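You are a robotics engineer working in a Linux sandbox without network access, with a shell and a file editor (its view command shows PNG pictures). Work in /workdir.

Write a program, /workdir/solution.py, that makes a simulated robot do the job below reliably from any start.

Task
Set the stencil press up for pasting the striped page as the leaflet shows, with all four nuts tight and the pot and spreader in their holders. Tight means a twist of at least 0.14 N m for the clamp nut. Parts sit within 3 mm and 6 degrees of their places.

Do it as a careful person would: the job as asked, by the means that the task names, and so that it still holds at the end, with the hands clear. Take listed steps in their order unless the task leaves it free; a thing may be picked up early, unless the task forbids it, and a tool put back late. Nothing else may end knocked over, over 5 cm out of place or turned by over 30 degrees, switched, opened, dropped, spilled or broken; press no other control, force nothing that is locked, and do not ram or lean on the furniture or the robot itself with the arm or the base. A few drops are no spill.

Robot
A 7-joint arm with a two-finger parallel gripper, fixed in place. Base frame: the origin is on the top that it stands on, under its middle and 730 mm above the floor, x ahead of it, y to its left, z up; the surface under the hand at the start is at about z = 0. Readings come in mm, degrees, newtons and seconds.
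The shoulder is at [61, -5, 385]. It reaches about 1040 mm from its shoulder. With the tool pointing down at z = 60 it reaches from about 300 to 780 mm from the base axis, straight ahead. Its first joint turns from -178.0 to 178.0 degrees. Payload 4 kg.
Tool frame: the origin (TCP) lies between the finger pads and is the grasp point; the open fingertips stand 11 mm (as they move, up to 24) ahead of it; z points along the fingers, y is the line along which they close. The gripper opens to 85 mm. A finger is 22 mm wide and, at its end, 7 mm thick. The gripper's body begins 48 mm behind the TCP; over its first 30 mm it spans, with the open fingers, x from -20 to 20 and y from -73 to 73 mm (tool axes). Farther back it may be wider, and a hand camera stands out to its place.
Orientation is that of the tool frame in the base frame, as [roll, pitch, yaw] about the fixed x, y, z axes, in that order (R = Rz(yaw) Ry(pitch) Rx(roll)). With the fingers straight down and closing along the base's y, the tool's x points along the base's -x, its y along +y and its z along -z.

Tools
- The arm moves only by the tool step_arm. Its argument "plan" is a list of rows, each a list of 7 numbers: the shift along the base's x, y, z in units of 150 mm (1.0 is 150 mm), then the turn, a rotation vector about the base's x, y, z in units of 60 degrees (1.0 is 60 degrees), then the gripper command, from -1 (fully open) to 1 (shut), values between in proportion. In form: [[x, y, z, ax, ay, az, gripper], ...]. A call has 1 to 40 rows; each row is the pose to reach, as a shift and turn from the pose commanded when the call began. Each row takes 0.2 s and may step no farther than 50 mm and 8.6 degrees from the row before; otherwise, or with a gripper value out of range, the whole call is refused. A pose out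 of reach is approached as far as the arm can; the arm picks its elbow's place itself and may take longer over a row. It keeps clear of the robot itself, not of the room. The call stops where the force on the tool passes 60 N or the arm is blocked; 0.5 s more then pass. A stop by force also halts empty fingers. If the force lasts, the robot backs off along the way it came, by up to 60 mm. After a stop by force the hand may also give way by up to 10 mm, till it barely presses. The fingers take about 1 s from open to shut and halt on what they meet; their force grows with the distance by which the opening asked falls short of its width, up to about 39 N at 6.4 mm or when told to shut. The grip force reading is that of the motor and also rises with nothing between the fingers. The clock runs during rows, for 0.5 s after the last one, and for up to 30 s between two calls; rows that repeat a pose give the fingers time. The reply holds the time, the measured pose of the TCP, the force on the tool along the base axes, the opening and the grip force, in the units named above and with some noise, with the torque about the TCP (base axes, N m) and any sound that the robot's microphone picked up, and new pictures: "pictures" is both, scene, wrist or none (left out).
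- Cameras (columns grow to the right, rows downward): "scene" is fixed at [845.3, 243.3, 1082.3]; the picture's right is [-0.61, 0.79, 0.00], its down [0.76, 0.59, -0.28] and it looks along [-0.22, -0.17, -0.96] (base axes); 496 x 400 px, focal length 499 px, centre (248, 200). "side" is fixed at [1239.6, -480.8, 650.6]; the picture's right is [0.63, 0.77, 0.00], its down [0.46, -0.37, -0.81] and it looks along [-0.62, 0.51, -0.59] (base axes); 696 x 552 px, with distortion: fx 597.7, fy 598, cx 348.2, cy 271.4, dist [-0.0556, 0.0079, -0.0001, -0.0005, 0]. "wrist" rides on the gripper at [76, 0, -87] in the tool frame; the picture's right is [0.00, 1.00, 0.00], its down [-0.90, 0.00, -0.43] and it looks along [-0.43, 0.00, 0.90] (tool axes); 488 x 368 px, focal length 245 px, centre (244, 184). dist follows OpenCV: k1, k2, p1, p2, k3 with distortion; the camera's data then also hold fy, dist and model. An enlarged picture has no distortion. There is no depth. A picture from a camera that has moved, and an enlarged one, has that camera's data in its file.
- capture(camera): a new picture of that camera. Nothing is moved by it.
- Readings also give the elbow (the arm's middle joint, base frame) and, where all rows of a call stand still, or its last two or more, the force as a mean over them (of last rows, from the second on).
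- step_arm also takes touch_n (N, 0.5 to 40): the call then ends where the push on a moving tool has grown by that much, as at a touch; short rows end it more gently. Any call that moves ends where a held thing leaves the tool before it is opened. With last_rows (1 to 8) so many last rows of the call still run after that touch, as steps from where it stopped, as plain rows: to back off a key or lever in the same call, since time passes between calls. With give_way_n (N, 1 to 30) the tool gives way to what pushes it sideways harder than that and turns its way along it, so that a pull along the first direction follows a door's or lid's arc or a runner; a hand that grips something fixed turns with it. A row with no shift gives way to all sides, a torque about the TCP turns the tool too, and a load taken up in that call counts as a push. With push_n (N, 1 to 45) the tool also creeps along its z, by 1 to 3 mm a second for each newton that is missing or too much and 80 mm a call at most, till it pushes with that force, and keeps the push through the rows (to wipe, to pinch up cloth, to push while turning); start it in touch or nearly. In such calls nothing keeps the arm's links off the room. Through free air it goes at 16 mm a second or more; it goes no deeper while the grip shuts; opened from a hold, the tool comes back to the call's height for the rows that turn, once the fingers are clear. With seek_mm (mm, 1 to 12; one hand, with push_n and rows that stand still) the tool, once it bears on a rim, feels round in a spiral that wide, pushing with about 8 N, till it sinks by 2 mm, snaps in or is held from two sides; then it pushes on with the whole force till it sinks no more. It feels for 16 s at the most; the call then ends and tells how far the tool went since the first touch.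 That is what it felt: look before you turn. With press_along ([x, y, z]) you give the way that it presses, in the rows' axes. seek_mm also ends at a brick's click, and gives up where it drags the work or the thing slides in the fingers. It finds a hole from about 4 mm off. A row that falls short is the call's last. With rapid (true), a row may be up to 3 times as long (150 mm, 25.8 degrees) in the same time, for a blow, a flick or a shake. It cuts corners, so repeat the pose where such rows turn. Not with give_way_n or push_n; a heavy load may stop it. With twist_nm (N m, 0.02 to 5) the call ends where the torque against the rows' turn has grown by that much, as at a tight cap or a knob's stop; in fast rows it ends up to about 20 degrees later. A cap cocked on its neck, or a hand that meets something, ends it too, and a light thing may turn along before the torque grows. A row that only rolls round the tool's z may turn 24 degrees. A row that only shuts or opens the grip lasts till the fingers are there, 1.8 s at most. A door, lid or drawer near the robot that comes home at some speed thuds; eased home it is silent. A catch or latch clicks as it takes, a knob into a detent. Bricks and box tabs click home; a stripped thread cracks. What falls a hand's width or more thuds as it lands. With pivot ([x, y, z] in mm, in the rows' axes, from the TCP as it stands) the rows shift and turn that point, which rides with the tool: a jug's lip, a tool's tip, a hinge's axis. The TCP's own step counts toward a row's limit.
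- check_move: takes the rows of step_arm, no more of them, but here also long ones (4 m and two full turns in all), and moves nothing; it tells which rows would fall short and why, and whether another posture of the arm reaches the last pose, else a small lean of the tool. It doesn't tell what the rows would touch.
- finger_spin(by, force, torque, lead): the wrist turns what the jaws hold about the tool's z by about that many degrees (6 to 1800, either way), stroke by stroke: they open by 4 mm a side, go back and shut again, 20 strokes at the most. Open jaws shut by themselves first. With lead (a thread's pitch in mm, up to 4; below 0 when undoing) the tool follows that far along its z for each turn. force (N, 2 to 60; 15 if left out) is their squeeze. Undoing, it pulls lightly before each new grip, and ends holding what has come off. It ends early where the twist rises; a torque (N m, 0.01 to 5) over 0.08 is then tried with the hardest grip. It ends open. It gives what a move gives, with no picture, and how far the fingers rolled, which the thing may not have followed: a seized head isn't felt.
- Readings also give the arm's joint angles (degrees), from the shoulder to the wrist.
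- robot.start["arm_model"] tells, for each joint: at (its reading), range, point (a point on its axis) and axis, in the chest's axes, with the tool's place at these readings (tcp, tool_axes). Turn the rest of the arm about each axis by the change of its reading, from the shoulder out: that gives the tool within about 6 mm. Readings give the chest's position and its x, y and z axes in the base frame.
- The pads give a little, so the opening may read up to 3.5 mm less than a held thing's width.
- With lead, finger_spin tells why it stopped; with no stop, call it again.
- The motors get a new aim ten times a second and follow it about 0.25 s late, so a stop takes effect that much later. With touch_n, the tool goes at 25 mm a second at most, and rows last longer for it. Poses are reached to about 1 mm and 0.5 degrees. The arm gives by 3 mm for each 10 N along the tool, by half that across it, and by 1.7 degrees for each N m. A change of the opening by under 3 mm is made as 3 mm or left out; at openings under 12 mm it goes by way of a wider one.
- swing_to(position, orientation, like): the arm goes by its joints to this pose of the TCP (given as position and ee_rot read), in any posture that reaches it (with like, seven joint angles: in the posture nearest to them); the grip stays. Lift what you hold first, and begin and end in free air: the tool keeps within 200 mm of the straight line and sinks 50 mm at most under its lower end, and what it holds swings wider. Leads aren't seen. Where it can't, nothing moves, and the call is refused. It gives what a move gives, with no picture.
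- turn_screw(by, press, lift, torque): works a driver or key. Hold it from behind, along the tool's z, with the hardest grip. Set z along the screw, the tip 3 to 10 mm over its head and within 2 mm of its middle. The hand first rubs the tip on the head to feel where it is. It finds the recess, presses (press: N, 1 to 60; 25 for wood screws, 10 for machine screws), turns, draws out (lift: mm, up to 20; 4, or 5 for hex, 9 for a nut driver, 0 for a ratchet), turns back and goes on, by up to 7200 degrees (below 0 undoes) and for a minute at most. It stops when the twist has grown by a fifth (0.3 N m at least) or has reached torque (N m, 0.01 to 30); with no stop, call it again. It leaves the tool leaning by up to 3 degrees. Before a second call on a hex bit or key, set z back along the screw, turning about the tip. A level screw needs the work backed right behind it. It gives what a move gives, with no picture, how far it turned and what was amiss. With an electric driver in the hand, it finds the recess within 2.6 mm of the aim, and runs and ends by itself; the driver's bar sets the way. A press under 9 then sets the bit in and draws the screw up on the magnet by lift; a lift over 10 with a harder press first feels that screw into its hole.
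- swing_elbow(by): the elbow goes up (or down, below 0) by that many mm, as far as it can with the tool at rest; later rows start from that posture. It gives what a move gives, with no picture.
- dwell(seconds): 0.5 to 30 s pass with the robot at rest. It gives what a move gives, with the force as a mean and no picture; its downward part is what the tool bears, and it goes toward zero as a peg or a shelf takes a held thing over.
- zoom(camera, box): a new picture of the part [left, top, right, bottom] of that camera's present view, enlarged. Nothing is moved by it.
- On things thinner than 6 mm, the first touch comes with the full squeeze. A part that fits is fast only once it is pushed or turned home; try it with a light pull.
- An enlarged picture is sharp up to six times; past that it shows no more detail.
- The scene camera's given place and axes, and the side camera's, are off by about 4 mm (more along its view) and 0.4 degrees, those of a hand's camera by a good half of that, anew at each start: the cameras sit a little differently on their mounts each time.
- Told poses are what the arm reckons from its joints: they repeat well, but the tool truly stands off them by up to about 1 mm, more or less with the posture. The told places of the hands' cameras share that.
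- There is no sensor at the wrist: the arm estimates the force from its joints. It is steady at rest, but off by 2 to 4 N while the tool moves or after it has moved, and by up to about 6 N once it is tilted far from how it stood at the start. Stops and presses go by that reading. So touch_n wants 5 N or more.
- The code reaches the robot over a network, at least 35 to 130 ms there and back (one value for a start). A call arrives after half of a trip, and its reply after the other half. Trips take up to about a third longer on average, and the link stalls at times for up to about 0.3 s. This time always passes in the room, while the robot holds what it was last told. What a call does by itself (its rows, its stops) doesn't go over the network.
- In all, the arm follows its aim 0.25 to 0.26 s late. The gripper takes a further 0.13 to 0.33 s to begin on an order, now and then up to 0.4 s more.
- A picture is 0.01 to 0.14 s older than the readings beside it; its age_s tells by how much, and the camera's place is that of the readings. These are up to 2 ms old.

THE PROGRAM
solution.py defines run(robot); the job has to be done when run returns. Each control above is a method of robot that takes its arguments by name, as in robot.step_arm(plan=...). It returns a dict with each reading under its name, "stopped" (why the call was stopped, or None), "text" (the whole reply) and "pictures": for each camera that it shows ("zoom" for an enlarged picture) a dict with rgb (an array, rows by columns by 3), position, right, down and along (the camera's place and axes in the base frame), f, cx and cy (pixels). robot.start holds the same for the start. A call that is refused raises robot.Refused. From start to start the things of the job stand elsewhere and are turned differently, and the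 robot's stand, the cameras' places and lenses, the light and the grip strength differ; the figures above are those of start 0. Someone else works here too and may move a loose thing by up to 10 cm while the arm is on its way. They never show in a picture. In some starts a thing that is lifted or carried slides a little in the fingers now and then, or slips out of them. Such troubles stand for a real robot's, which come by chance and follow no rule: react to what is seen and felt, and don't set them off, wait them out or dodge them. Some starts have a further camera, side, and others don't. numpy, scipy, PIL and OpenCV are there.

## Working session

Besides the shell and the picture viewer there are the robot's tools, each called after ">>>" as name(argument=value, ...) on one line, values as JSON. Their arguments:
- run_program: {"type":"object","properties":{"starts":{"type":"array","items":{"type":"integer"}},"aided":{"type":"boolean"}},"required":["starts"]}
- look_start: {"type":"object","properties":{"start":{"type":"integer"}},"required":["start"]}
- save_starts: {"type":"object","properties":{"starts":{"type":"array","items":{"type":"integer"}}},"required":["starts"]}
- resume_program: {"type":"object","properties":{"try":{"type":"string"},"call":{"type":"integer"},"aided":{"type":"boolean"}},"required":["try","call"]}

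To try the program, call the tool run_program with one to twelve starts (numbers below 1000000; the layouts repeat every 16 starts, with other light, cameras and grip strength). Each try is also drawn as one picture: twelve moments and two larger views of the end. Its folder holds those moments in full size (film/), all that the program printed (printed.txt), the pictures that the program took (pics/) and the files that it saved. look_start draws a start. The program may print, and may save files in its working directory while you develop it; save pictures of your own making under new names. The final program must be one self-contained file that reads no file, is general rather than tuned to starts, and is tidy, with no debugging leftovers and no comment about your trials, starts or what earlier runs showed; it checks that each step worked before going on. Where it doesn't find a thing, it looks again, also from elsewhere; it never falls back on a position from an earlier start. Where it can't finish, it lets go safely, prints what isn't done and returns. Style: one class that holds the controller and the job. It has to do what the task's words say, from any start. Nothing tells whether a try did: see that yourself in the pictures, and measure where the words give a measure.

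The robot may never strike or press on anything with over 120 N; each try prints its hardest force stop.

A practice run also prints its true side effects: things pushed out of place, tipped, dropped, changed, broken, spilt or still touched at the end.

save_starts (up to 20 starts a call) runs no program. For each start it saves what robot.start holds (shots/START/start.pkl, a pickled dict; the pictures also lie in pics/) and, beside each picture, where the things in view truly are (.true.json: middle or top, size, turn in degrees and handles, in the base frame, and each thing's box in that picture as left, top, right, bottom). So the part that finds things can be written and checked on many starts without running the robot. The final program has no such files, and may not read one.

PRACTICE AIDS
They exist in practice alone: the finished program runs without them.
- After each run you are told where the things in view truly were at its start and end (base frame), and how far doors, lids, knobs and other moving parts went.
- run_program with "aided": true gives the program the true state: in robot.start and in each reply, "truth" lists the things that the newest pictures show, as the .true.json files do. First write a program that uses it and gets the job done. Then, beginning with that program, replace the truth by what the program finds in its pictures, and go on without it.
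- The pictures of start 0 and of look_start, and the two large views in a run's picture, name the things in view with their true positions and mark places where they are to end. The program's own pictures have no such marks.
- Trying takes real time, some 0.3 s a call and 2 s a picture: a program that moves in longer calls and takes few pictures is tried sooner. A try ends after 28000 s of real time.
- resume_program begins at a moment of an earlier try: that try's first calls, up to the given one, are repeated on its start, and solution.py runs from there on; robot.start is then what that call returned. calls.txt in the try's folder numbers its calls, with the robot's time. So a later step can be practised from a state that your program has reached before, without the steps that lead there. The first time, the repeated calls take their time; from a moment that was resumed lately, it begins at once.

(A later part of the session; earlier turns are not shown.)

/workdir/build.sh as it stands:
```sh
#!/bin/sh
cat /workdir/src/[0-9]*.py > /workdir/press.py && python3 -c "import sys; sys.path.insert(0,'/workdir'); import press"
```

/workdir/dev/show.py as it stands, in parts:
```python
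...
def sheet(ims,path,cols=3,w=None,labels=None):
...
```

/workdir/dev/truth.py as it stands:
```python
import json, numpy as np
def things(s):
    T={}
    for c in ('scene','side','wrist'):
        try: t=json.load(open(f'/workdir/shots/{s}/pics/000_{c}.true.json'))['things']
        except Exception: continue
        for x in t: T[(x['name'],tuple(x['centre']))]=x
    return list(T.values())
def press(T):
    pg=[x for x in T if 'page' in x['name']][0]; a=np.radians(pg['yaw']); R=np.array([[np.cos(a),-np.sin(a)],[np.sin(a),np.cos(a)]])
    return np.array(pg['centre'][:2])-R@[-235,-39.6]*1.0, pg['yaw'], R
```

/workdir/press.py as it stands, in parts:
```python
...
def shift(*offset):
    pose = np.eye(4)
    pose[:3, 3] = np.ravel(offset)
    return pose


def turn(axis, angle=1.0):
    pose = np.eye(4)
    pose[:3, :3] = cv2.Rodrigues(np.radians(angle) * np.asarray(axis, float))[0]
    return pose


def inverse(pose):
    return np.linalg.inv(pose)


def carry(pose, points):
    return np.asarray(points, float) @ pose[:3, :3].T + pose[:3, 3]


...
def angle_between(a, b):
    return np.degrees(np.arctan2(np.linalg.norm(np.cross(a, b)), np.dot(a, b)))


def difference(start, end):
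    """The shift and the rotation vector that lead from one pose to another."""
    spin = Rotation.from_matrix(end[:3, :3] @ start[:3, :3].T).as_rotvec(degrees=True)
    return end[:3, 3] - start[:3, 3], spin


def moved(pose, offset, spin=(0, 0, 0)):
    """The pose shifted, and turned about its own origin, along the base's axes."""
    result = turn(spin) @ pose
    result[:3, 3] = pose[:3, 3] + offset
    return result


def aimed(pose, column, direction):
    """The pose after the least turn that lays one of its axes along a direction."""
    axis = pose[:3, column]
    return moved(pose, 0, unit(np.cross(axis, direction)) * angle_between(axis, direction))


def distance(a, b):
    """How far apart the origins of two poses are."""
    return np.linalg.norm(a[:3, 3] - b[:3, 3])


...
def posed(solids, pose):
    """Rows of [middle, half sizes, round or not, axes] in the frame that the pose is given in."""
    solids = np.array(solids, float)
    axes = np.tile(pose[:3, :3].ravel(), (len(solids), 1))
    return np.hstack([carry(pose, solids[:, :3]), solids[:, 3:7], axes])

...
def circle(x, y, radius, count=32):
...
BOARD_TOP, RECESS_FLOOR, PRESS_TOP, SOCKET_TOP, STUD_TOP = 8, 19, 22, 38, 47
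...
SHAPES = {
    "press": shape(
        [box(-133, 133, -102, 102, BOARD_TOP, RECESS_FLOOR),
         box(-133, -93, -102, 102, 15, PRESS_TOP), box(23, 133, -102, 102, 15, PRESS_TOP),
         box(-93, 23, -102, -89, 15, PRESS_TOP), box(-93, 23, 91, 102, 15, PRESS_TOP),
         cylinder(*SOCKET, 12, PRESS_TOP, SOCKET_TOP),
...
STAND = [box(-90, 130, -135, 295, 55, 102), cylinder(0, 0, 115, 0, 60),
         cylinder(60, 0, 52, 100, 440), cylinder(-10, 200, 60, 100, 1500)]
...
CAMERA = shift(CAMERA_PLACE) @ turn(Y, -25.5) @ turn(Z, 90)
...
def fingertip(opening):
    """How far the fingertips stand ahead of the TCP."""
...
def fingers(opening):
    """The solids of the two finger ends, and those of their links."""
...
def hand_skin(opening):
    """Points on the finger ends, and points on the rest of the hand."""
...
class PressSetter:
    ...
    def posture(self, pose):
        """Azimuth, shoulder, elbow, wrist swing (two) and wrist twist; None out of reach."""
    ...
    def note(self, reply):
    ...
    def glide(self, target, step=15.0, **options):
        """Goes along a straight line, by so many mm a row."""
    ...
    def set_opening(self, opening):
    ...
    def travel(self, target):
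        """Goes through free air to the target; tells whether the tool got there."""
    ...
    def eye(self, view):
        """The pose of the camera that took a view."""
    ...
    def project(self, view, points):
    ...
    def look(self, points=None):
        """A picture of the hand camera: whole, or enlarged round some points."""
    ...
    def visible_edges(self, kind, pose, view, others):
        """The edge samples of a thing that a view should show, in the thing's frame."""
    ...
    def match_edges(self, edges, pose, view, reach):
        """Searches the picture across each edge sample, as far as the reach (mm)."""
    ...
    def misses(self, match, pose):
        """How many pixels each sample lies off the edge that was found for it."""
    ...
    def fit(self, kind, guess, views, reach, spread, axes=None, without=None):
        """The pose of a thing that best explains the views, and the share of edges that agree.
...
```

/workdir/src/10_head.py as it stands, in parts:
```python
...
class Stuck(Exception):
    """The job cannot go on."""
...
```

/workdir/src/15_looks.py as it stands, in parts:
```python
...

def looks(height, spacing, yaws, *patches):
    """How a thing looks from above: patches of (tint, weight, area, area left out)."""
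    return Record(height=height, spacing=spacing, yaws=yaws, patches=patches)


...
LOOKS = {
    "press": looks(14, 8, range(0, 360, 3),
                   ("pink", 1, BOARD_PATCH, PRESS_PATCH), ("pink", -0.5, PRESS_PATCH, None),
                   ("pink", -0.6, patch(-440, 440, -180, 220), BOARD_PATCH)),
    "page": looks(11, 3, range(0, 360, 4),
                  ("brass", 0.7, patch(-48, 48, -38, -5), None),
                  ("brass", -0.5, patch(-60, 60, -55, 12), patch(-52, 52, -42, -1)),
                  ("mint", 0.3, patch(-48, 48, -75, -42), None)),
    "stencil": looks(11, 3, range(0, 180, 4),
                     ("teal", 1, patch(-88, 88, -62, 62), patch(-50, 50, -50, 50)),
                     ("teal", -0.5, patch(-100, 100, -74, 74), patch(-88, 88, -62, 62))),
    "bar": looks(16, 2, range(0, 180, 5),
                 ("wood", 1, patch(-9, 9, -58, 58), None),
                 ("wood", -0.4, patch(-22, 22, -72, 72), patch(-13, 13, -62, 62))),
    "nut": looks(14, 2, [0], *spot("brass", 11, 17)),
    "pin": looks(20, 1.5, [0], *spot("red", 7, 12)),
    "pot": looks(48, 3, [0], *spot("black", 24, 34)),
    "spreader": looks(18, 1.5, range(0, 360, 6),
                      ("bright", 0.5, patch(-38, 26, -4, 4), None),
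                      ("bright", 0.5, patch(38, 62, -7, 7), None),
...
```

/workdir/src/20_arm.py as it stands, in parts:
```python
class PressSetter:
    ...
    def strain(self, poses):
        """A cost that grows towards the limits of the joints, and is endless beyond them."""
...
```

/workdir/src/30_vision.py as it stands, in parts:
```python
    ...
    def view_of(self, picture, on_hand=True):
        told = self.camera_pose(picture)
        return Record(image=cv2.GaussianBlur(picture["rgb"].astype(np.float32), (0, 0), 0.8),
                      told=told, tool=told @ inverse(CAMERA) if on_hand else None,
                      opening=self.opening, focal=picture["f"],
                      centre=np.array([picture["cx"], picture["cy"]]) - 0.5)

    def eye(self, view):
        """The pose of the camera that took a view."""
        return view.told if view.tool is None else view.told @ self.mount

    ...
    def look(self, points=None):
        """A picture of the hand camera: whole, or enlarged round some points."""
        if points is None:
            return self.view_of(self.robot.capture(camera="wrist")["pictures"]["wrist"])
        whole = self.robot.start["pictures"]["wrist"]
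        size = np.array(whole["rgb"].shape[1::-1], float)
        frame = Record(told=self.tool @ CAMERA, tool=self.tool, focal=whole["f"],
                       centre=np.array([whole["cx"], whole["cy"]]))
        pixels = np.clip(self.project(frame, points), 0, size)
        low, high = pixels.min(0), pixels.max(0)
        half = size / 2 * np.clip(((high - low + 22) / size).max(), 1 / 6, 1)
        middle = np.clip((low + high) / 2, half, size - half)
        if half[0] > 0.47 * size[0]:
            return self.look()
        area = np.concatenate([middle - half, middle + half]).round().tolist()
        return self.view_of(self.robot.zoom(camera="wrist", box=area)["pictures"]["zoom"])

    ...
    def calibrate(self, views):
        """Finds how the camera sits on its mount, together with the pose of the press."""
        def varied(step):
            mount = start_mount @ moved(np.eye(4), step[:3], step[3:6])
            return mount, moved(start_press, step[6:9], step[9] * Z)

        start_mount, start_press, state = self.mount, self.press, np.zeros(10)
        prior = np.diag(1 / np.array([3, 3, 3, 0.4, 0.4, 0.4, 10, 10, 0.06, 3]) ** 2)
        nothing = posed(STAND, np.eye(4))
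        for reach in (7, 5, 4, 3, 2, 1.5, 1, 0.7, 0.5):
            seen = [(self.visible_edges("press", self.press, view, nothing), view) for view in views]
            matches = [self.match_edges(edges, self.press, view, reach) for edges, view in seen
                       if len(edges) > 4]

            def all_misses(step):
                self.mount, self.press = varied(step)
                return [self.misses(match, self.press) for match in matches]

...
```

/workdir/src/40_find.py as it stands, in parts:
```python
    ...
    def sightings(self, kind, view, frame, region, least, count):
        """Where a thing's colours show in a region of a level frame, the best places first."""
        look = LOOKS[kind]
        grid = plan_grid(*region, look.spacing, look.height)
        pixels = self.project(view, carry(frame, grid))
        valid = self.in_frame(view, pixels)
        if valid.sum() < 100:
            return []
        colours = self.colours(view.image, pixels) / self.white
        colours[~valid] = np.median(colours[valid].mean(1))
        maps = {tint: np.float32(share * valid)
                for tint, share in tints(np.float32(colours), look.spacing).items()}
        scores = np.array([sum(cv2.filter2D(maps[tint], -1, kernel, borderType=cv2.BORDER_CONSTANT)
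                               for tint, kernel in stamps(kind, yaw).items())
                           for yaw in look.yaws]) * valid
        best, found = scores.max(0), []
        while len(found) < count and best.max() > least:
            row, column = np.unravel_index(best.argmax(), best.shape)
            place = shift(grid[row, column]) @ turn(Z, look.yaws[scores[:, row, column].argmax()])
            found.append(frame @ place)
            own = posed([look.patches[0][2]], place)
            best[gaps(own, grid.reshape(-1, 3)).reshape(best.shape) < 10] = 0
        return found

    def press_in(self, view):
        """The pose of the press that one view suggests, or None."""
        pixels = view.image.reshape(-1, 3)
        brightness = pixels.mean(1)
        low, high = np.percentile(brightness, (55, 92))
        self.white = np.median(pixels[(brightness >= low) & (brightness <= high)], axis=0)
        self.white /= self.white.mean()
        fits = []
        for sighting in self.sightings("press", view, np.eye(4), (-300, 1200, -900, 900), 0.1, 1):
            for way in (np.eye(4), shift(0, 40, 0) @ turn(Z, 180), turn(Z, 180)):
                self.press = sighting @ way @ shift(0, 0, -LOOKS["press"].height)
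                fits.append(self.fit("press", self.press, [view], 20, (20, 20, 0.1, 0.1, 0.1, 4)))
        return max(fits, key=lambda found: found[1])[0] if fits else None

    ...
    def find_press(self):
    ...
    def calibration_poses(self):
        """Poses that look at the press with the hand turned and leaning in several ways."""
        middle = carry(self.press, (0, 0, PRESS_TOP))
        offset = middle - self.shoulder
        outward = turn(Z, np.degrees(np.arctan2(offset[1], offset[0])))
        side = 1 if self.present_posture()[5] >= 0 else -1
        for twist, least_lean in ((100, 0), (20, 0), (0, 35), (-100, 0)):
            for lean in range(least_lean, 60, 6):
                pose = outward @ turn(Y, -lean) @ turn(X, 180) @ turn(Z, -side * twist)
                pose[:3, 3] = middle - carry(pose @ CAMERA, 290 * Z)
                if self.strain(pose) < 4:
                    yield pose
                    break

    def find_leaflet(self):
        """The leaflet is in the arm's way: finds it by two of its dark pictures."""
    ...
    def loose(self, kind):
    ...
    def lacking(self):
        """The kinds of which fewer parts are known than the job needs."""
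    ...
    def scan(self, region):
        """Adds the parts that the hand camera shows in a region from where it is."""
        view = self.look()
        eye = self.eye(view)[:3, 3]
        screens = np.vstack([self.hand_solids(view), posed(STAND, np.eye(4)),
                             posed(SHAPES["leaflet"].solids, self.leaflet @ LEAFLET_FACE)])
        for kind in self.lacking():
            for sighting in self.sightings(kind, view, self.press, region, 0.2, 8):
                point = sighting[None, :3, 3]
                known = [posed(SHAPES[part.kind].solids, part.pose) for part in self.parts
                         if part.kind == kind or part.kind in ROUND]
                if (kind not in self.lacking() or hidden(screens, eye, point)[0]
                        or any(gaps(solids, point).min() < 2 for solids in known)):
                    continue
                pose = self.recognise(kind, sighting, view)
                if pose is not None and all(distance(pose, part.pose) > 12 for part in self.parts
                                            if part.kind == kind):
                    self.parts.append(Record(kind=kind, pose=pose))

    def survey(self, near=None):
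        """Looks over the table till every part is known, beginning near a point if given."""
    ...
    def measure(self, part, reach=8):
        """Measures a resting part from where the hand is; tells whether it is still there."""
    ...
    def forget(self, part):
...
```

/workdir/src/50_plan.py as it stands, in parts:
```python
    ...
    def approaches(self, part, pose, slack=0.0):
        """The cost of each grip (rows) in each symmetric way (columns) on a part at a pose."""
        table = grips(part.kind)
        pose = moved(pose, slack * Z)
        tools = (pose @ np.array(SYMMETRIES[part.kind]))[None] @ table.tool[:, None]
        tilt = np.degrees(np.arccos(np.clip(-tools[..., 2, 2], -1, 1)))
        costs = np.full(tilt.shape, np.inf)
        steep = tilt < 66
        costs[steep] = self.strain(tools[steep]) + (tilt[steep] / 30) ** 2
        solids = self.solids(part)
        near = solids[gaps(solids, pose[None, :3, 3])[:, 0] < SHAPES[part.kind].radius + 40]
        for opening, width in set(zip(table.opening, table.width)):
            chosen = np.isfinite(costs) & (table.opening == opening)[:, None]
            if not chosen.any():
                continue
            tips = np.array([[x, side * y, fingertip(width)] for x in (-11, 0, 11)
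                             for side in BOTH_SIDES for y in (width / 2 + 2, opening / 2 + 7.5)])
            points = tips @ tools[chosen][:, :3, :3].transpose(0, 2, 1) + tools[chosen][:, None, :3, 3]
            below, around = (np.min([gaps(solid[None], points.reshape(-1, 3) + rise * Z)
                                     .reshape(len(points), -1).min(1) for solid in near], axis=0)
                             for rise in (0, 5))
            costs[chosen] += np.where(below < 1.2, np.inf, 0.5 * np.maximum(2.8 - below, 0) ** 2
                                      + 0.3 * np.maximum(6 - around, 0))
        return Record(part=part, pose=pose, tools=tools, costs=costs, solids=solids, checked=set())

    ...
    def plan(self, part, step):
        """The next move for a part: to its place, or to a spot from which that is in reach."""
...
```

```bash
cd /workdir; cat > src/60_job.py <<'E'

    # ------------------------------------------------------------ picking and placing

    def raised(self, tool, opening, part=None):
        """The pose above a tool pose in which fingers and load are clear of the loose parts."""
        points = hand_skin(round(opening))[0]
        if part is not None:
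            points = np.vstack([points, carry(part.in_hand, SHAPES[part.kind].skin)])
        return moved(tool, max(SAFE_HEIGHT - carry(tool, points)[:, 2].min(), 24) * Z)

    def rise(self):
        """Lifts the hand straight up into free air."""
        return self.glide(self.raised(self.commanded, self.opening, self.held), 14)

    def nudge(self, target, within=0.2):
        """Takes out what the arm stands off a pose."""
        for _ in range(3):
            offset, spin = difference(self.tool, target)
            if np.linalg.norm(offset) < within and np.linalg.norm(spin) < 2 * within:
                break
            self.commanded = self.tool.copy()
            self.glide(target, 6)

    def approach(self, part, step):
        """Brings the open hand over a part, planning anew on a closer look; gives the move."""
        move = None
        for _ in range(5):
            before, earlier = part.pose, move
            move = self.plan(part, step)
            if move is None:
                return None
            self.dev_move(part, move)  # DEV
            self.grip_command = 1 - 2 * move.opening / 85
            if not self.travel(self.raised(move.start, move.opening)):
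                return None
            if earlier is not None and distance(earlier.start, move.start) < 8:
                return move
            if not self.measure(part):
                self.search_again(part)
                return None
        return move

    def search_again(self, part):
        self.forget(part)
        self.survey(part.pose[:3, 3])

    def pick(self, part, move):
        """Takes a part as planned and lifts it; tells whether the hand holds it."""
        before = part.pose
        if self.glide(moved(move.start, 15 * Z), 5, touch_n=9) or not self.measure(part, 4):
            self.rise()
            return False
        target = part.pose @ inverse(before) @ move.start
        offset, spin = difference(move.start, target)
        if np.linalg.norm(offset) > 4 or np.linalg.norm(spin) > 7:
            self.rise()
            return False
        target = moved(move.start, offset, spin if part.kind not in ROUND else (0, 0, 0))
        self.nudge(moved(target, 15 * Z), 0.7)
        if self.glide(target, 2.5, touch_n=8):
            if self.tool[2, 3] > target[2, 3] + 3:
                self.rise()
                return False
            self.glide(moved(self.commanded, 1.2 * Z))
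        self.set_opening(0)
        self.dev_say("gripped")  # DEV
        if not -5 < self.opening - move.width < 2.5:
            self.set_opening(move.opening)
            self.rise()
            return False
        self.held = part
        part.in_hand = move.in_hand.copy()
        part.in_hand[[0, 2], 3] += (inverse(self.tool) @ target)[[0, 2], 3]
        part.width = self.opening
        self.glide(moved(self.commanded, 6 * Z), 3)
        self.rise()
        return self.holding()

    def holding(self):
        """Whether the part is still between the fingers; looks for it if it is not."""
        if self.opening > self.held.width - 3:
            return True
        part, self.held = self.held, None
        print(f"The {part.kind} slipped out of the fingers.")
        part.pose = self.tool @ part.in_hand
        self.rise()
        self.forget(part)
        self.survey([*part.pose[:2, 3], BOARD_TOP])
        return False

    def views_of(self, kind, pose, place):
        """Pictures of a part, and of the press round its place."""
        skin = carry(pose, SHAPES[kind].skin * 1.1)
        around = carry(place, 50 * np.vstack([np.eye(3)[:2], -np.eye(3)[:2]]))
        views = [self.look(np.vstack([skin, around]))]
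        if SHAPES[kind].radius < 20:
            views.append(self.look(np.vstack([skin, carry(place, SHAPES[kind].skin)])))
        return views

    def press_here(self, views):
        """The pose of the press as the arm reckons it in its present posture."""
        pose, score = self.fit("press", self.press, views, 2, (1, 1, 0.3, 0.1, 0.1, 0.2))
        self.dev_seen("press", pose, score, views[0])  # DEV
        return pose if score > 0.3 else self.press

    def measure_held(self, views):
        """Measures how the part sits in the fingers; tells whether it was made out."""
        part, tool = self.held, views[0].tool
        best, best_score = None, 0.0
        for reach, slide, swing in ((3, 0, 0), (8, 0, 0), (8, 6, 0), (8, 0, 15), (8, 0, -15),
                                    (8, 0, 32), (8, 0, -32)):
            pad = shift(0, 0, fingertip(part.width) - 4)
            guess = moved(tool @ pad @ turn(Y, swing) @ inverse(pad) @ part.in_hand, -slide * Z)
            pose, score = self.fit(part.kind, guess, views, reach, (2, 0.3, 1.5, 0.6, 4, 0.6), tool)
            if score > best_score + 0.05:
                best, best_score = pose, score
            if best_score > 0.72:
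                break
        self.dev_seen(part.kind, best, best_score, views[-1], True)  # DEV
        if best_score > 0.4:
            part.in_hand = inverse(tool) @ best
        return best_score > 0.4

    @staticmethod
    def nearest(kind, place, pose):
        """Of the poses in which a part is at a place, the one that is least turned from a pose."""
        ways = [place @ way for way in SYMMETRIES[kind]]
        best = max(ways, key=lambda way: np.trace(way[:3, :3].T @ pose[:3, :3]))
        if kind in ROUND:
            best[:3, :3] = aimed(pose, 2, best[:3, 2])[:3, :3]
        return best

    def line_up(self, place, height, on_press):
        """Holds the part that far above its place; gives the tool's pose for the place itself."""
        part = self.held
        views = self.views_of(part.kind, self.tool @ part.in_hand, place)
        if on_press:
            place = self.press_here(views) @ inverse(self.press) @ place
        if not self.measure_held(views):
            return None
        end = self.nearest(part.kind, place, self.tool @ part.in_hand) @ inverse(part.in_hand)
        if angle_between(end[:3, 2], self.tool[:3, 2]) > 25 or not np.isfinite(self.strain(end)):
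            return None
        self.nudge(moved(end, (self.tool[2, 3] - end[2, 3]) * Z), 1.5)
        self.glide(moved(end, height * Z), 5, touch_n=9)
        self.nudge(moved(end, height * Z))
        return end

    def let_go(self, opening):
        part, self.held = self.held, None
        part.pose = self.tool @ part.in_hand
        self.set_opening(opening)
        self.glide(moved(self.commanded, 8 * Z), 4)
        self.rise()

    def put_down(self, move):
        """Sets the held part down on the board."""
        part = self.held
        self.travel(self.raised(move.end, move.width, part))
        if not self.holding():
            return
        end = self.line_up(move.target, 6, False)
        end = move.end if end is None else end
        self.glide(moved(end, -1.5 * Z), 1.2, touch_n=6)
        self.dev_say("put down")  # DEV
        if self.holding():
            self.let_go(move.opening)
            if not self.measure(part):
                self.search_again(part)

    def insert(self, step, move):
        """Lowers the held part into its place; tells whether it went in."""
        part, place = self.held, self.press @ step.place
        self.travel(self.raised(moved(move.end, (step.entry - 8) * Z), move.width, part))
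        for attempt in range(5):
            for height in (step.entry + 4, step.entry + 1.5)[attempt > 0:]:
                if not self.holding():
                    return False
                end = self.line_up(place, height, True)
                if end is None:
                    return False
            self.dev_say("lined up", end)  # DEV
            self.glide(moved(end, -2 * Z), 1.2, touch_n=7)
            self.dev_say("lowered", end)  # DEV
            if self.tool[2, 3] - end[2, 3] < max(step.entry - 4, 1.5) or part.kind == "nut":
                return self.holding()
            self.glide(moved(end, (step.entry + 3) * Z), 4)
        return False

    def seated(self, step, part):
        """Whether the hand camera shows a part at its place."""
        place = self.press @ step.place
        guess = self.nearest(part.kind, place, part.pose)
        before, part.pose = part.pose, guess
        views = self.views_of(part.kind, guess, place)
        press = self.press_here(views)
        guess = press @ inverse(self.press) @ guess
        pose, score = self.fit(part.kind, guess, views, 3, (2, 2, 0.2, 1, 1, 2), without=part)
        self.dev_seen(part.kind, pose, score, views[-1])  # DEV
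        offset, spin = difference(guess, pose)
        good = score > LEAST_SCORE and np.linalg.norm(offset) < 2.4 and np.linalg.norm(spin) < 4.5
        print("seated", good, offset, spin, score)  # DEV
        part.pose = self.press @ inverse(press) @ pose if good else before
        return good

    # ------------------------------------------------------------ the job

    def screw_down(self, part, move):
        for _ in range(6):
            self.note(self.robot.finger_spin(by=1800, force=15, torque=0.2, lead=1))
            self.commanded = self.tool.copy()
            print(self.reading["text"][:900])  # DEV
            self.dev_say("spun")  # DEV
            if self.reading["stopped"]:
                break

    def do(self, step):
        for _ in range(14):
            if not self.loose(step.kind):
                self.survey()
            if not self.loose(step.kind):
                raise Stuck(f"no {step.kind} was found")
            part = min(self.loose(step.kind), key=lambda one: distance(one.pose, self.tool))
            move = self.approach(part, step)
            if move is None or not self.pick(part, move):
                continue
            if move.staging:
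                self.put_down(move)
                continue
            if not self.insert(step, move):
                if self.held is not None:
                    raise Stuck(f"the {step.kind} did not go in")
                continue
            if step.kind == "nut":
                self.screw_down(part, move)
            self.let_go(move.opening)
            if self.seated(step, part):
                step.part = part
                return
            if not self.measure(part):
                self.search_again(part)
        raise Stuck(f"the {step.kind} could not be placed")

    def run(self):
        self.find_press()
        self.find_leaflet()
        self.survey()
        for step in self.steps:
            self.do(step)
E
python3 - <<'E'
p='/workdir/src/50_plan.py'; s=open(p).read()
s=s.replace('''        costs[steep] = self.strain(tools[steep]) + (tilt[steep] / 30) ** 2
''','''        costs[steep] = self.strain(tools[steep]) + (tilt[steep] / 30) ** 2
        costs += 0.1 * (3 - (tools[..., :3, :3] * self.tool[:3, :3]).sum((2, 3)))
''')
open(p,'w').write(s)
E
cat > dev/harness.py <<'E'
import sys; sys.path.insert(0,'/workdir'); sys.path.insert(0,'/workdir/dev')
import pickle, traceback, time, os, numpy as np, cv2
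import press as P
from press import *
np.set_printoptions(precision=2,suppress=True,linewidth=170)
def overlay(J,v,items,up=1.5,without=None):
    im=cv2.resize(np.clip(v.rgb,0,255).astype(np.uint8),None,fx=up,fy=up,interpolation=cv2.INTER_CUBIC)
    for kind,pose in items:
        if pose is None: continue
        e=J.visible_edges(kind,pose,v,posed(STAND,np.eye(4)))
        if len(e)<5: continue
        m=J.match_edges(e,pose,v,.5); ok=m.weight*(np.abs(J.misses(m,pose))<1+.25*m.scale)
        for p,o in zip(J.project(v,carry(pose,e[:,:3])),ok):
            cv2.circle(im,tuple(int(x) for x in np.round(((p+.5)*up-.5)*8)),9,(0,255,0) if o>.5 else (0,0,255),-1,cv2.LINE_AA,3)
    return im
def rel(J,Q):
    if Q is None: return 'None'
    L=inverse(J.press)@Q; return f"{L[:3,3]} z{L[:3,2]} yaw {np.degrees(np.arctan2(L[1,0],L[0,0])):.1f}"
class Dev(PressSetter):
    log=None
    def __init__(s,robot):
        s.log=[]; s.nview=0; s.allviews=[]; super().__init__(robot)
    def view_of(s,pic,on_hand=True):
        v=super().view_of(pic,on_hand); v.rgb=pic['rgb']; v.n=s.nview; s.nview+=1
        s.allviews.append(dict(jpg=cv2.imencode('.jpg',pic['rgb'],[1,96,cv2.IMWRITE_JPEG_SAMPLING_FACTOR,cv2.IMWRITE_JPEG_SAMPLING_FACTOR_444])[1],told=v.told,tool=v.tool,opening=v.opening,focal=v.focal,centre=v.centre,
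            parts=[(p.kind,p.pose.copy(),p is s.held) for p in getattr(s,'parts',[])]))
        return v
    def dev_seen(s,kind,pose,score,view,held=False):
        ex=''
        if held and pose is not None:
            o,w=difference(s.held.in_hand,inverse(view.tool)@pose); ex=f' inhand d {o} {w}'
        if kind=='press':
            o,w=difference(np.eye(4),inverse(s.press)@pose); print(f'  [{view.n}] press {score:.2f} d {o} {w}')
        else: print(f'  [{view.n}] {kind} {score:.2f} {rel(s,pose)}{ex}')
        s.log.append((view.n,kind,pose,score,held))
    def dev_move(s,part,m):
        t=lambda T: f"tilt {angle_between(T[:3,2],-Z):.0f} post {s.posture(T).round(0)}"
        print(f'MOVE {part.kind} t={s.reading["clock"]} cost {m.cost:.1f} stage {m.staging} {rel(s,m.target) if m.staging else ""} from {t(m.start)} to {t(m.end)} grip {m.in_hand[:3,3]}')
    def dev_say(s,tag,end=None):
        r=s.reading; ex='' if end is None else f' off {s.tool[:3,3]-end[:3,3]}'
        print(f'  {tag} t={r["clock"]} F {r["wrist_force"]} T {r["ft_torque"]} op {r["opening"]} gf {r["gripper_force"]} {r["stopped"] or ""}{ex}')
    def follow(s,poses,**o):
        st=super().follow(poses,**o)
        if st: print('  STOP',st,s.reading['wrist_force'],rel(s,s.tool) if s.press is not None else '')
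        return st
    def calibrate(s,views):
        r=super().calibrate(views); print('calibrate',r,difference(np.eye(4),s.mount),s.press[:3,3],len(views)); return r
    def straighten_elbow(s):
        print('  STRAIGHTEN',s.reading['joint angles']); super().straighten_elbow()
    def do(s,step):
        print(f'== {step.kind} {step.place[:2,3]} t={s.reading["clock"]}'); s.checkpoint(); super().do(step)
    def checkpoint(s): pass
    def dump(s):
        pickle.dump(dict(views=s.allviews,log=s.log,mount=s.mount,white=s.white,press=s.press,leaflet=s.leaflet,parts=[(p.kind,p.pose) for p in s.parts]),open('log.pkl','wb'))
def go(robot,fn=None,cls=Dev):
    J=cls(robot); t=time.time()
    try: (fn or cls.run)(J)
    except Exception: traceback.print_exc(file=sys.stdout)
    J.dump(); print('END t',J.reading['clock'],'real',round(time.time()-t),'views',J.nview,'done',sum(s.part is not None for s in J.steps))
class Fake:
    Refused=Exception
    def __init__(s,k): s.start=pickle.load(open(f'/workdir/shots/{k%16}/start.pkl','rb'))
def load(run):
    import glob
    d=glob.glob(f'/workdir/runs/{run}*')[0]; k=int(d.split('start')[-1].split('_')[0]); L=pickle.load(open(d+'/log.pkl','rb'))
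    J=Dev(Fake(k)); J.mount,J.white,J.press,J.leaflet=L['mount'],L['white'],L['press'],L['leaflet']
    def view(n):
        v=Record(**L['views'][n]); v.rgb=cv2.imdecode(v.jpg,1); v.image=cv2.GaussianBlur(v.rgb.astype(np.float32),(0,0),.8); v.n=n; return v
    return J,L,view
if __name__=='__main__':
    from show import sheet
    J,L,view=load(sys.argv[1]); idx=[]
    for a in sys.argv[2].split(','):
        idx+=list(range(int(a.split('-')[0]),min(int(a.split('-')[-1])+1,len(L['views']))))
    cols=int(sys.argv[3]) if len(sys.argv)>3 else 4; w=int(sys.argv[4]) if len(sys.argv)>4 else 488
    ims=[];lab=[]
    for n in idx:
        it=[e for e in L['log'] if e[0]==n]
        ims.append(overlay(J,view(n),[] if len(sys.argv)>5 else [(e[1],e[2]) for e in it],max(1,w/488))); lab.append(f'{n} '+' '.join(f'{e[1]} {e[3]:.2f}' for e in it))
    sheet(ims,'/workdir/tmp/v.png',cols,w,lab)
E
./build.sh; cat > solution.py <<'E'
import sys; sys.path.insert(0,'/workdir/dev')
from harness import *
def part(J):
    J.find_press(); J.find_leaflet(); print(J.white, rel(J,J.leaflet)); J.survey(); print('lacking',J.lacking())
def run(robot): go(robot,part)
E
cat > tmp/t2.py <<'E'
import sys; sys.path.insert(0,'/workdir/dev')
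from harness import *
import truth
for k in range(16):
    J=Dev(Fake(k)); T=truth.things(k); c,y,_=truth.press(T)
    for cam in ('scene','side'):
        v=J.view_of(J.robot.start['pictures'][cam],False); 
        t=time.time(); f=J.press_in(v)
        print(k,cam,f[:2,3]-c,round(np.degrees(np.arctan2(f[1,0],f[0,0]))-y,1),round(time.time()-t,1),end=' | ')
    J.press=f; J.leaflet=f@shift(0,210,0)
    print([J.posture(p).round(0)[[2,4,5]].tolist() for p in J.calibration_poses()])
E
python3 tmp/t2.py
```

```text
Traceback (most recent call last):
  File "/workdir/tmp/t2.py", line 8, in <module>
    t=time.time(); f=J.press_in(v)
                     ~~~~~~~~~~^^^
  File "/workdir/press.py", line 991, in press_in
    fits.append(self.fit("press", self.press, [view], 20, (20, 20, 0.1, 0.1, 0.1, 4)))
                ~~~~~~~~^^^^^^^^^^^^^^^^^^^^^^^^^^^^^^^^^^^^^^^^^^^^^^^^^^^^^^^^^^^^^
  File "/workdir/press.py", line 894, in fit
    seen = [(self.visible_edges(kind, pose, view, others), view) for view in views]
             ~~~~~~~~~~~~~~~~~~^^^^^^^^^^^^^^^^^^^^^^^^^^
  File "/workdir/press.py", line 830, in visible_edges
    solids = np.vstack([others, self.hand_solids(view)] + own)
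                                ~~~~~~~~~~~~~~~~^^^^^^
  File "/workdir/press.py", line 788, in hand_solids
    solids = posed(ends + links + WRIST, view.tool)
  File "/workdir/press.py", line 92, in posed
    axes = np.tile(pose[:3, :3].ravel(), (len(solids), 1))
                   ~~~~^^^^^^^^
TypeError: 'NoneType' object is not subscriptable
```

```bash
cd /workdir; wc -l src/*; python3 - <<'E'
p='/workdir/src/30_vision.py'; s=open(p).read()
s=s.replace("told=told, tool=told @ inverse(CAMERA) if on_hand else None,\n                      opening","told=told, tool=told @ inverse(CAMERA) if on_hand else self.tool,\n                      on_hand=on_hand, opening")
s=s.replace("return view.told if view.tool is None else view.told @ self.mount","return view.told @ self.mount if view.on_hand else view.told")
s=s.replace("frame = Record(told=self.tool @ CAMERA, tool=self.tool,","frame = Record(told=self.tool @ CAMERA, on_hand=True,")
open(p,'w').write(s)
p='/workdir/dev/harness.py'; s=open(p).read()
s=s.replace("told=v.told,tool=v.tool,","told=v.told,tool=v.tool,on_hand=v.on_hand,")
open(p,'w').write(s)
E
./build.sh; python3 tmp/t2.py
```

```text
  350 src/10_head.py
   88 src/15_looks.py
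   84 src/17_grips.py
  217 src/20_arm.py
  213 src/30_vision.py
  234 src/40_find.py
  102 src/50_plan.py
  249 src/60_job.py
 1537 total
0 scene [3.11 7.66] 0.1 1.2 | 0 side [0.94 3.55] -0.2 0.5 | [[90.0, 50.0, -95.0], [77.0, 57.0, -18.0], [137.0, -21.0, -0.0], [90.0, 50.0, 95.0]]
1 scene [-4.49 -8.45] -0.1 0.5 | 1 side [ 6.38 -2.95] 0.0 0.5 | [[96.0, 47.0, -94.0], [85.0, 53.0, -18.0], [96.0, 47.0, 94.0]]
2 scene [-11.84   6.21] 0.1 0.5 | 2 side [-2.46 -0.84] -0.0 0.5 | [[100.0, 45.0, 94.0], [89.0, 51.0, 18.0], [100.0, 45.0, -94.0]]
3 scene [-1.44  6.77] -0.4 0.5 | 3 side [ 8.69 -7.49] -0.0 0.6 | [[79.0, 56.0, 95.0], [65.0, 64.0, 18.0], [129.0, -15.0, 0.0], [79.0, 56.0, -95.0]]
4 scene [-1.52  6.7 ] -0.2 0.5 | 4 side [-0.01  0.97] 0.2 0.5 | [[98.0, 46.0, -94.0], [86.0, 52.0, -18.0], [98.0, 46.0, 94.0]]
5 scene [ 2.44 -6.31] 0.2 0.5 | 5 side [ 5.04 -5.14] 0.1 0.5 | [[110.0, 39.0, -93.0], [100.0, 45.0, -18.0], [110.0, 39.0, 93.0]]
6 scene [-1.71  7.25] -0.0 0.5 | 6 side [-4.53  2.51] 0.0 0.6 | [[113.0, 38.0, 93.0], [102.0, 44.0, 18.0], [113.0, 38.0, -93.0]]
7 scene [-0.99  2.31] -0.1 0.5 | 7 side [-2.1  -3.52] 0.1 0.5 | [[112.0, 39.0, -93.0], [102.0, 44.0, -18.0], [112.0, 39.0, 93.0]]
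8 scene [4.81 2.5 ] -0.4 0.5 | 8 side [-0.04 -1.29] -0.1 0.6 | [[105.0, 42.0, -94.0], [94.0, 48.0, -18.0], [105.0, 42.0, 94.0]]
9 scene [3.95 2.64] 0.0 0.5 | 9 side [-2.77  3.86] 0.0 0.5 | [[100.0, 45.0, -94.0], [89.0, 51.0, -18.0], [100.0, 45.0, 94.0]]
10 scene [-1.41  0.11] -0.1 0.5 | 10 side [ 2.67 -6.87] -0.1 0.5 | [[80.0, 55.0, 95.0], [66.0, 63.0, 18.0], [129.0, -16.0, -0.0], [80.0, 55.0, -95.0]]
11 scene [ -4.93 -11.07] 0.4 0.5 | 11 side [ 2.06 -5.4 ] 0.0 0.5 | [[96.0, 47.0, -94.0], [84.0, 53.0, -18.0], [96.0, 47.0, 94.0]]
12 scene [ 4.98 -2.04] -0.1 0.5 | 12 side [10.48  1.55] -0.2 0.5 | [[97.0, 46.0, 94.0], [86.0, 52.0, 18.0], [97.0, 46.0, -94.0]]
13 scene [-9.13 -6.63] -0.2 0.5 | 13 side [-0.93  3.72] -0.0 0.5 | [[105.0, 42.0, 94.0], [94.0, 48.0, 18.0], [105.0, 42.0, -94.0]]
14 scene [12.2  3.6] 0.3 0.5 | 14 side [1.78 3.25] -0.1 0.5 | [[97.0, 46.0, -94.0], [86.0, 52.0, -18.0], [97.0, 46.0, 94.0]]
15 scene [-14.81  12.04] 0.1 0.5 | 15 side [ 1.09 -1.9 ] -0.0 0.5 | [[102.0, 44.0, -94.0], [91.0, 49.0, -18.0], [102.0, 44.0, 94.0]]
```

```bash
cd /workdir; python3 - <<'E'
p='/workdir/src/40_find.py'; s=open(p).read()
s=s.replace('''        for twist, least_lean in ((100, 0), (20, 0), (0, 35), (-100, 0)):
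            for lean in range(least_lean, 60, 6):
                pose = outward @ turn(Y, -lean) @ turn(X, 180) @ turn(Z, -side * twist)
''','''        for twist, nod in ((100, 0), (0, 0), (-100, 0), (-90, 30)):
            for lean in (0, 8, -8, 16, -16, 25, 35, 45):
                pose = (outward @ turn(Y, -lean) @ turn(X, 180) @ turn(Z, -side * twist)
                        @ turn(Y, nod))
''')
open(p,'w').write(s)
p='/workdir/src/30_vision.py'; s=open(p).read()
s=s.replace("for reach in (7, 5, 4, 3, 2, 1.5, 1, 0.7, 0.5):","for reach in (18, 13, 9, 6, 4, 3, 2, 1.5, 1, 0.7, 0.5):")
open(p,'w').write(s)
E
./build.sh; python3 tmp/t2.py | cut -d'|' -f3 | head -8
```

```text
 [[90.0, 50.0, -95.0], [77.0, 57.0, -0.0], [90.0, 50.0, 95.0], [81.0, 56.0, 97.0]]
 [[96.0, 47.0, -94.0], [84.0, 53.0, -0.0], [96.0, 47.0, 94.0], [88.0, 54.0, 100.0]]
 [[100.0, 45.0, 94.0], [88.0, 51.0, -0.0], [100.0, 45.0, -94.0], [92.0, 52.0, -101.0]]
 [[79.0, 56.0, 95.0], [64.0, 64.0, 0.0], [79.0, 56.0, -95.0], [70.0, 61.0, -93.0]]
 [[98.0, 46.0, -94.0], [86.0, 52.0, -0.0], [98.0, 46.0, 94.0], [90.0, 53.0, 100.0]]
 [[110.0, 39.0, -93.0], [100.0, 45.0, -0.0], [110.0, 39.0, 93.0], [102.0, 48.0, 105.0]]
 [[113.0, 38.0, 93.0], [102.0, 44.0, -0.0], [113.0, 38.0, -93.0], [104.0, 48.0, -106.0]]
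 [[112.0, 39.0, -93.0], [101.0, 44.0, -0.0], [112.0, 39.0, 93.0], [103.0, 48.0, 106.0]]
```

>>> run_program(starts=[2])

```text
start 2: the program ran to its end; ended at 31 s after 46 calls; force stops 0; side effects: none; picture: runs/008_start2/film.png
truly, at the start (base frame, mm): mounted striped page middle [395.0, -204.0, 15.0], turned 45.0 degrees; framed leaf stencil middle [647.0, 258.0, 16.0], turned 45.0 degrees; red register pin middle [515.0, 203.0, 19.0], turned -110.0 degrees; clamp bar middle [191.0, -246.0, 10.0], turned 45.0 degrees; red register pin middle [442.0, 78.0, 19.0], turned 137.0 degrees; clamp bar middle [262.0, -71.0, 14.0], turned 135.0 degrees; sealed paste pot middle [745.0, 76.0, 30.0], turned -21.0 degrees; pink paste spreader middle [708.0, 172.0, 21.0], turned 135.0 degrees; clamp nut middle [303.0, -99.0, 14.0], turned -113.0 degrees; clamp nut middle [306.0, -325.0, 14.0], turned 86.0 degrees; clamp nut middle [317.0, 16.0, 14.0], turned 151.0 degrees; clamp nut middle [198.0, -168.0, 14.0], turned -22.0 degrees; press leaflet middle [288.0, 229.0, 133.0], turned 40.0 degrees; pink project board middle [520.0, 4.0, 10.0], turned 45.0 degrees; stencil press middle [534.0, -11.0, 28.0], turned 45.0 degrees
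truly, at the end (base frame, mm): mounted striped page middle [395.0, -204.0, 15.0], turned 45.0 degrees; framed leaf stencil middle [647.0, 258.0, 16.0], turned 45.0 degrees; red register pin middle [515.0, 203.0, 19.0], turned -110.0 degrees; clamp bar middle [191.0, -246.0, 10.0], turned 45.0 degrees; red register pin middle [442.0, 78.0, 19.0], turned 137.0 degrees; clamp bar middle [262.0, -71.0, 14.0], turned 135.0 degrees; sealed paste pot middle [745.0, 76.0, 30.0], turned -21.0 degrees; pink paste spreader middle [708.0, 172.0, 21.0], turned 135.0 degrees; clamp nut middle [303.0, -99.0, 14.0], turned -113.0 degrees; clamp nut middle [306.0, -325.0, 14.0], turned 86.0 degrees; clamp nut middle [317.0, 16.0, 14.0], turned 151.0 degrees; clamp nut middle [198.0, -168.0, 14.0], turned -22.0 degrees; stencil press middle [534.0, -11.0, 28.0], turned 45.0 degrees; pink project board middle [520.0, 4.0, 10.0], turned 45.0 degrees; press leaflet middle [288.0, 229.0, 133.0], turned 40.0 degrees
calibrate 0.974972191323693 (array([-1.97, -1.76, -0.88]), array([-0.1 ,  0.12,  0.06])) [534.2  -10.31   0.02] 4
leaflet 0.7717998541907001 0.2269007
[0.98 0.99 1.03] [-13.22 245.25  -0.01] z[ 0. -0.  1.] yaw -4.4
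  [7] page 0.27 [141.63 127.27   7.88] z[-0.  0.  1.] yaw 88.9
  [8] page 0.26 [256.68 122.42   7.91] z[-0.  0.  1.] yaw -89.9
  [9] page 0.34 [283.79 101.95  10.69] z[-0.   -0.01  1.  ] yaw 90.2
  [10] page 0.00 None
  [11] page 0.01 [402.45  99.93  -0.03] z[-0.  0.  1.] yaw -94.9
  [12] page 0.00 None
  [13] page 0.00 None
  [14] page 0.26 [140.18  98.01  20.16] z[0.06 0.21 0.98] yaw 92.2
  [15] stencil 0.94 [270.32 111.08   7.93] z[-0.  0.  1.] yaw 0.1
  [16] bar 0.07 [495.12 168.83   5.92] z[-0.  0.  1.] yaw -2.4
  [17] bar 0.05 [494.85 246.27   5.84] z[-0.  0.  1.] yaw 6.4
  [18] bar 0.02 [499.33 100.1    6.  ] z[-0.  0.  1.] yaw 7.3
  [19] bar 0.03 [471.7  254.25  10.06] z[ 0.79  0.52 -0.33] yaw -144.2
  [20] bar 0.00 None
  [21] bar 0.02 [477.52 114.37   5.93] z[-0.18  0.12  0.98] yaw 154.5
  [22] bar 0.06 [477.28 162.16   8.39] z[-0.29 -0.13  0.95] yaw -157.7
  [23] bar 0.06 [461.19 221.02   5.93] z[-0.17  0.14  0.98] yaw 133.9
  [24] pin 0.87 [138.36 164.81  22.84] z[-0.  0.  1.] yaw -3.8
  [25] pot 0.86 [209.   -88.85  33.67] z[0.09 0.19 0.98] yaw 1.9
  [26] spreader 0.84 [239.51   6.95  20.01] z[0.99 0.   0.15] yaw 89.9
  [28] page 0.97 [-234.85  -40.02    7.96] z[-0.  0.  1.] yaw 0.0
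  [29] bar 0.95 [-235.01  148.56   13.76] z[-0.  0.  1.] yaw 90.0
  [30] bar 0.95 [-409.15   74.91    7.68] z[-0.5  -0.    0.87] yaw -0.9
  [31] nut 0.41 [-274.89  -66.07   21.73] z[1.   0.02 0.  ] yaw -68.8
  [32] nut 0.40 [-199.93  -70.91   22.04] z[ 0.05  0.98 -0.2 ] yaw -91.6
  [33] nut 0.86 [-348.42  124.22   16.51] z[ 0.06 -0.06  1.  ] yaw 176.2
  [34] nut 0.85 [-382.06  -61.7    17.23] z[0.09 0.06 0.99] yaw 54.0
  [35] nut 0.87 [-134.91  171.07   15.21] z[-0.07 -0.08  0.99] yaw -2.0
  [36] nut 0.85 [-226.03  100.11   16.68] z[-0.   -0.21  0.98] yaw -3.5
  [38] pin 0.84 [ -1.99 127.68  22.84] z[-0.  0.  1.] yaw -9.4
lacking []
END t 31.1 real 29 views 39 done 0
```

```bash
cd /workdir; python3 dev/harness.py 008 1,4,5,6,15,24,25,26,27,28,29,30,33,35,36,38 4 488
```

```text
(no output)
```

View /workdir/tmp/v.png

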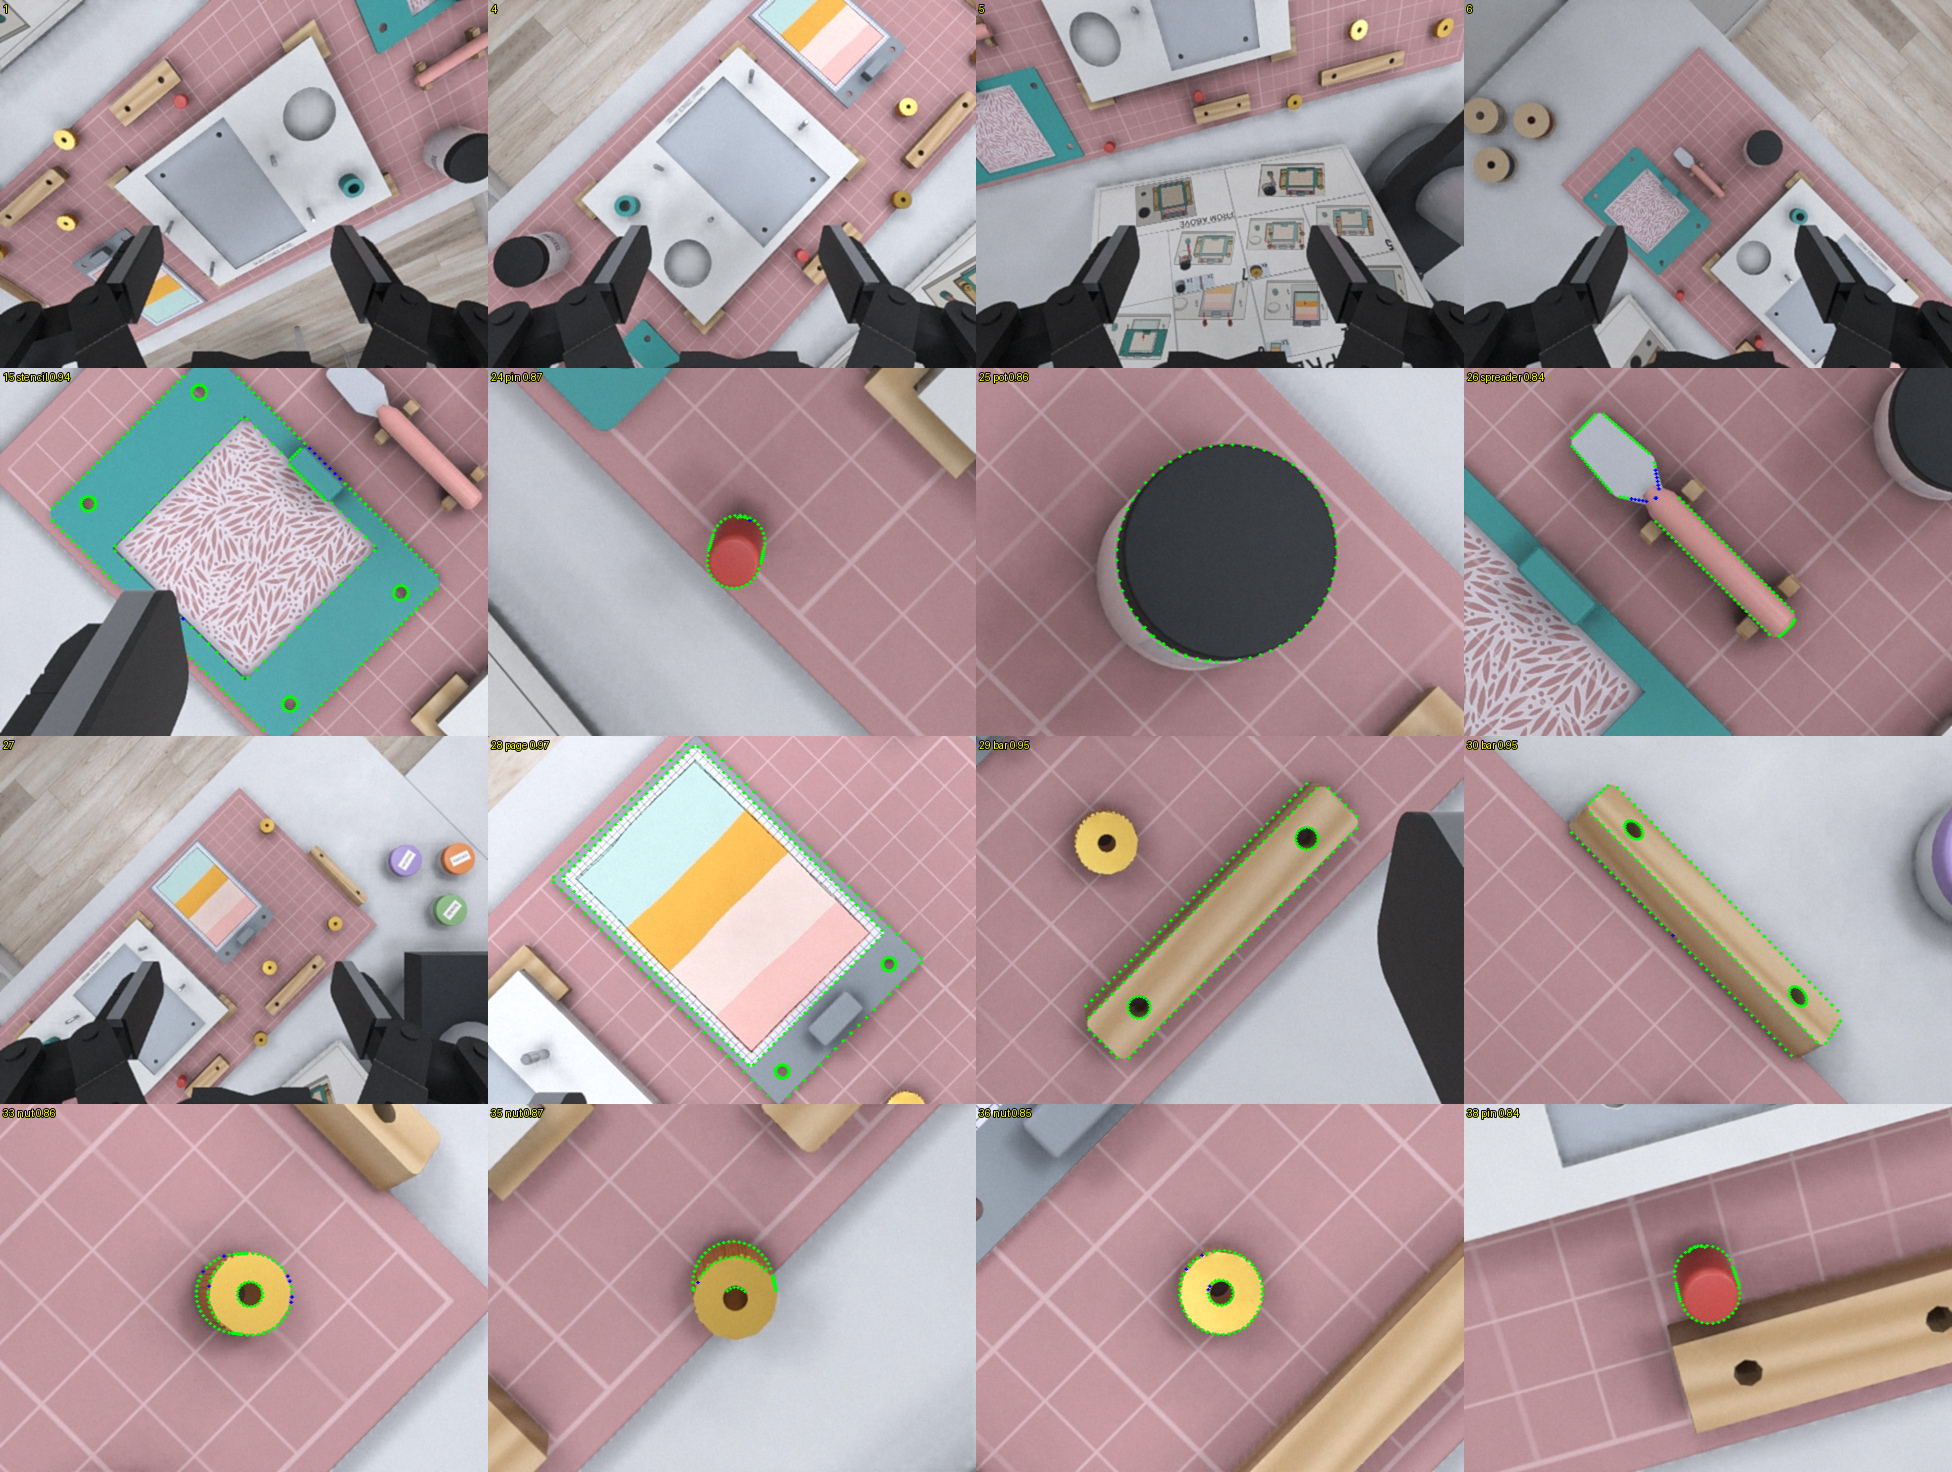

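```bash
cd /workdir; python3 - <<'E'
p='/workdir/src/40_find.py'; s=open(p).read()
s=s.replace("self.sightings(kind, view, self.press, region, 0.2, 8)","self.sightings(kind, view, self.press, region, LOOKS[kind].least, 8)")
s=s.replace("(-300, 1200, -900, 900), 0.1, 1)","(-300, 1200, -900, 900), LOOKS[\"press\"].least, 1)")
s=s.replace("""            found.append(frame @ place)
""","""            found.append(frame @ place)
            if kind != "press": print(f"    sight {kind} {best.max():.2f} {place[:2, 3]}")  # DEV
""")
open(p,'w').write(s)
p='/workdir/src/15_looks.py'; s=open(p).read()
s=s.replace("def looks(height, spacing, yaws, *patches):","def looks(height, spacing, yaws, least, *patches):").replace("yaws=yaws, patches","yaws=yaws, least=least, patches")
s=s.replace("range(0, 360, 3),\n","range(0, 360, 3), 0.1,\n").replace("range(0, 360, 4),\n","range(0, 360, 4), 0.45,\n").replace("range(0, 180, 4),\n","range(0, 180, 4), 0.35,\n").replace("range(0, 180, 5),\n","range(0, 180, 5), 0.35,\n").replace("[0], *spot","[0], 0.25, *spot").replace("range(0, 360, 6),\n","range(0, 360, 6), 0.35,\n")
open(p,'w').write(s)
E
./build.sh; cat > solution.py <<'E'
import sys; sys.path.insert(0,'/workdir/dev')
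from harness import *
def run(robot): go(robot)
E
```

```text
(no output)
```

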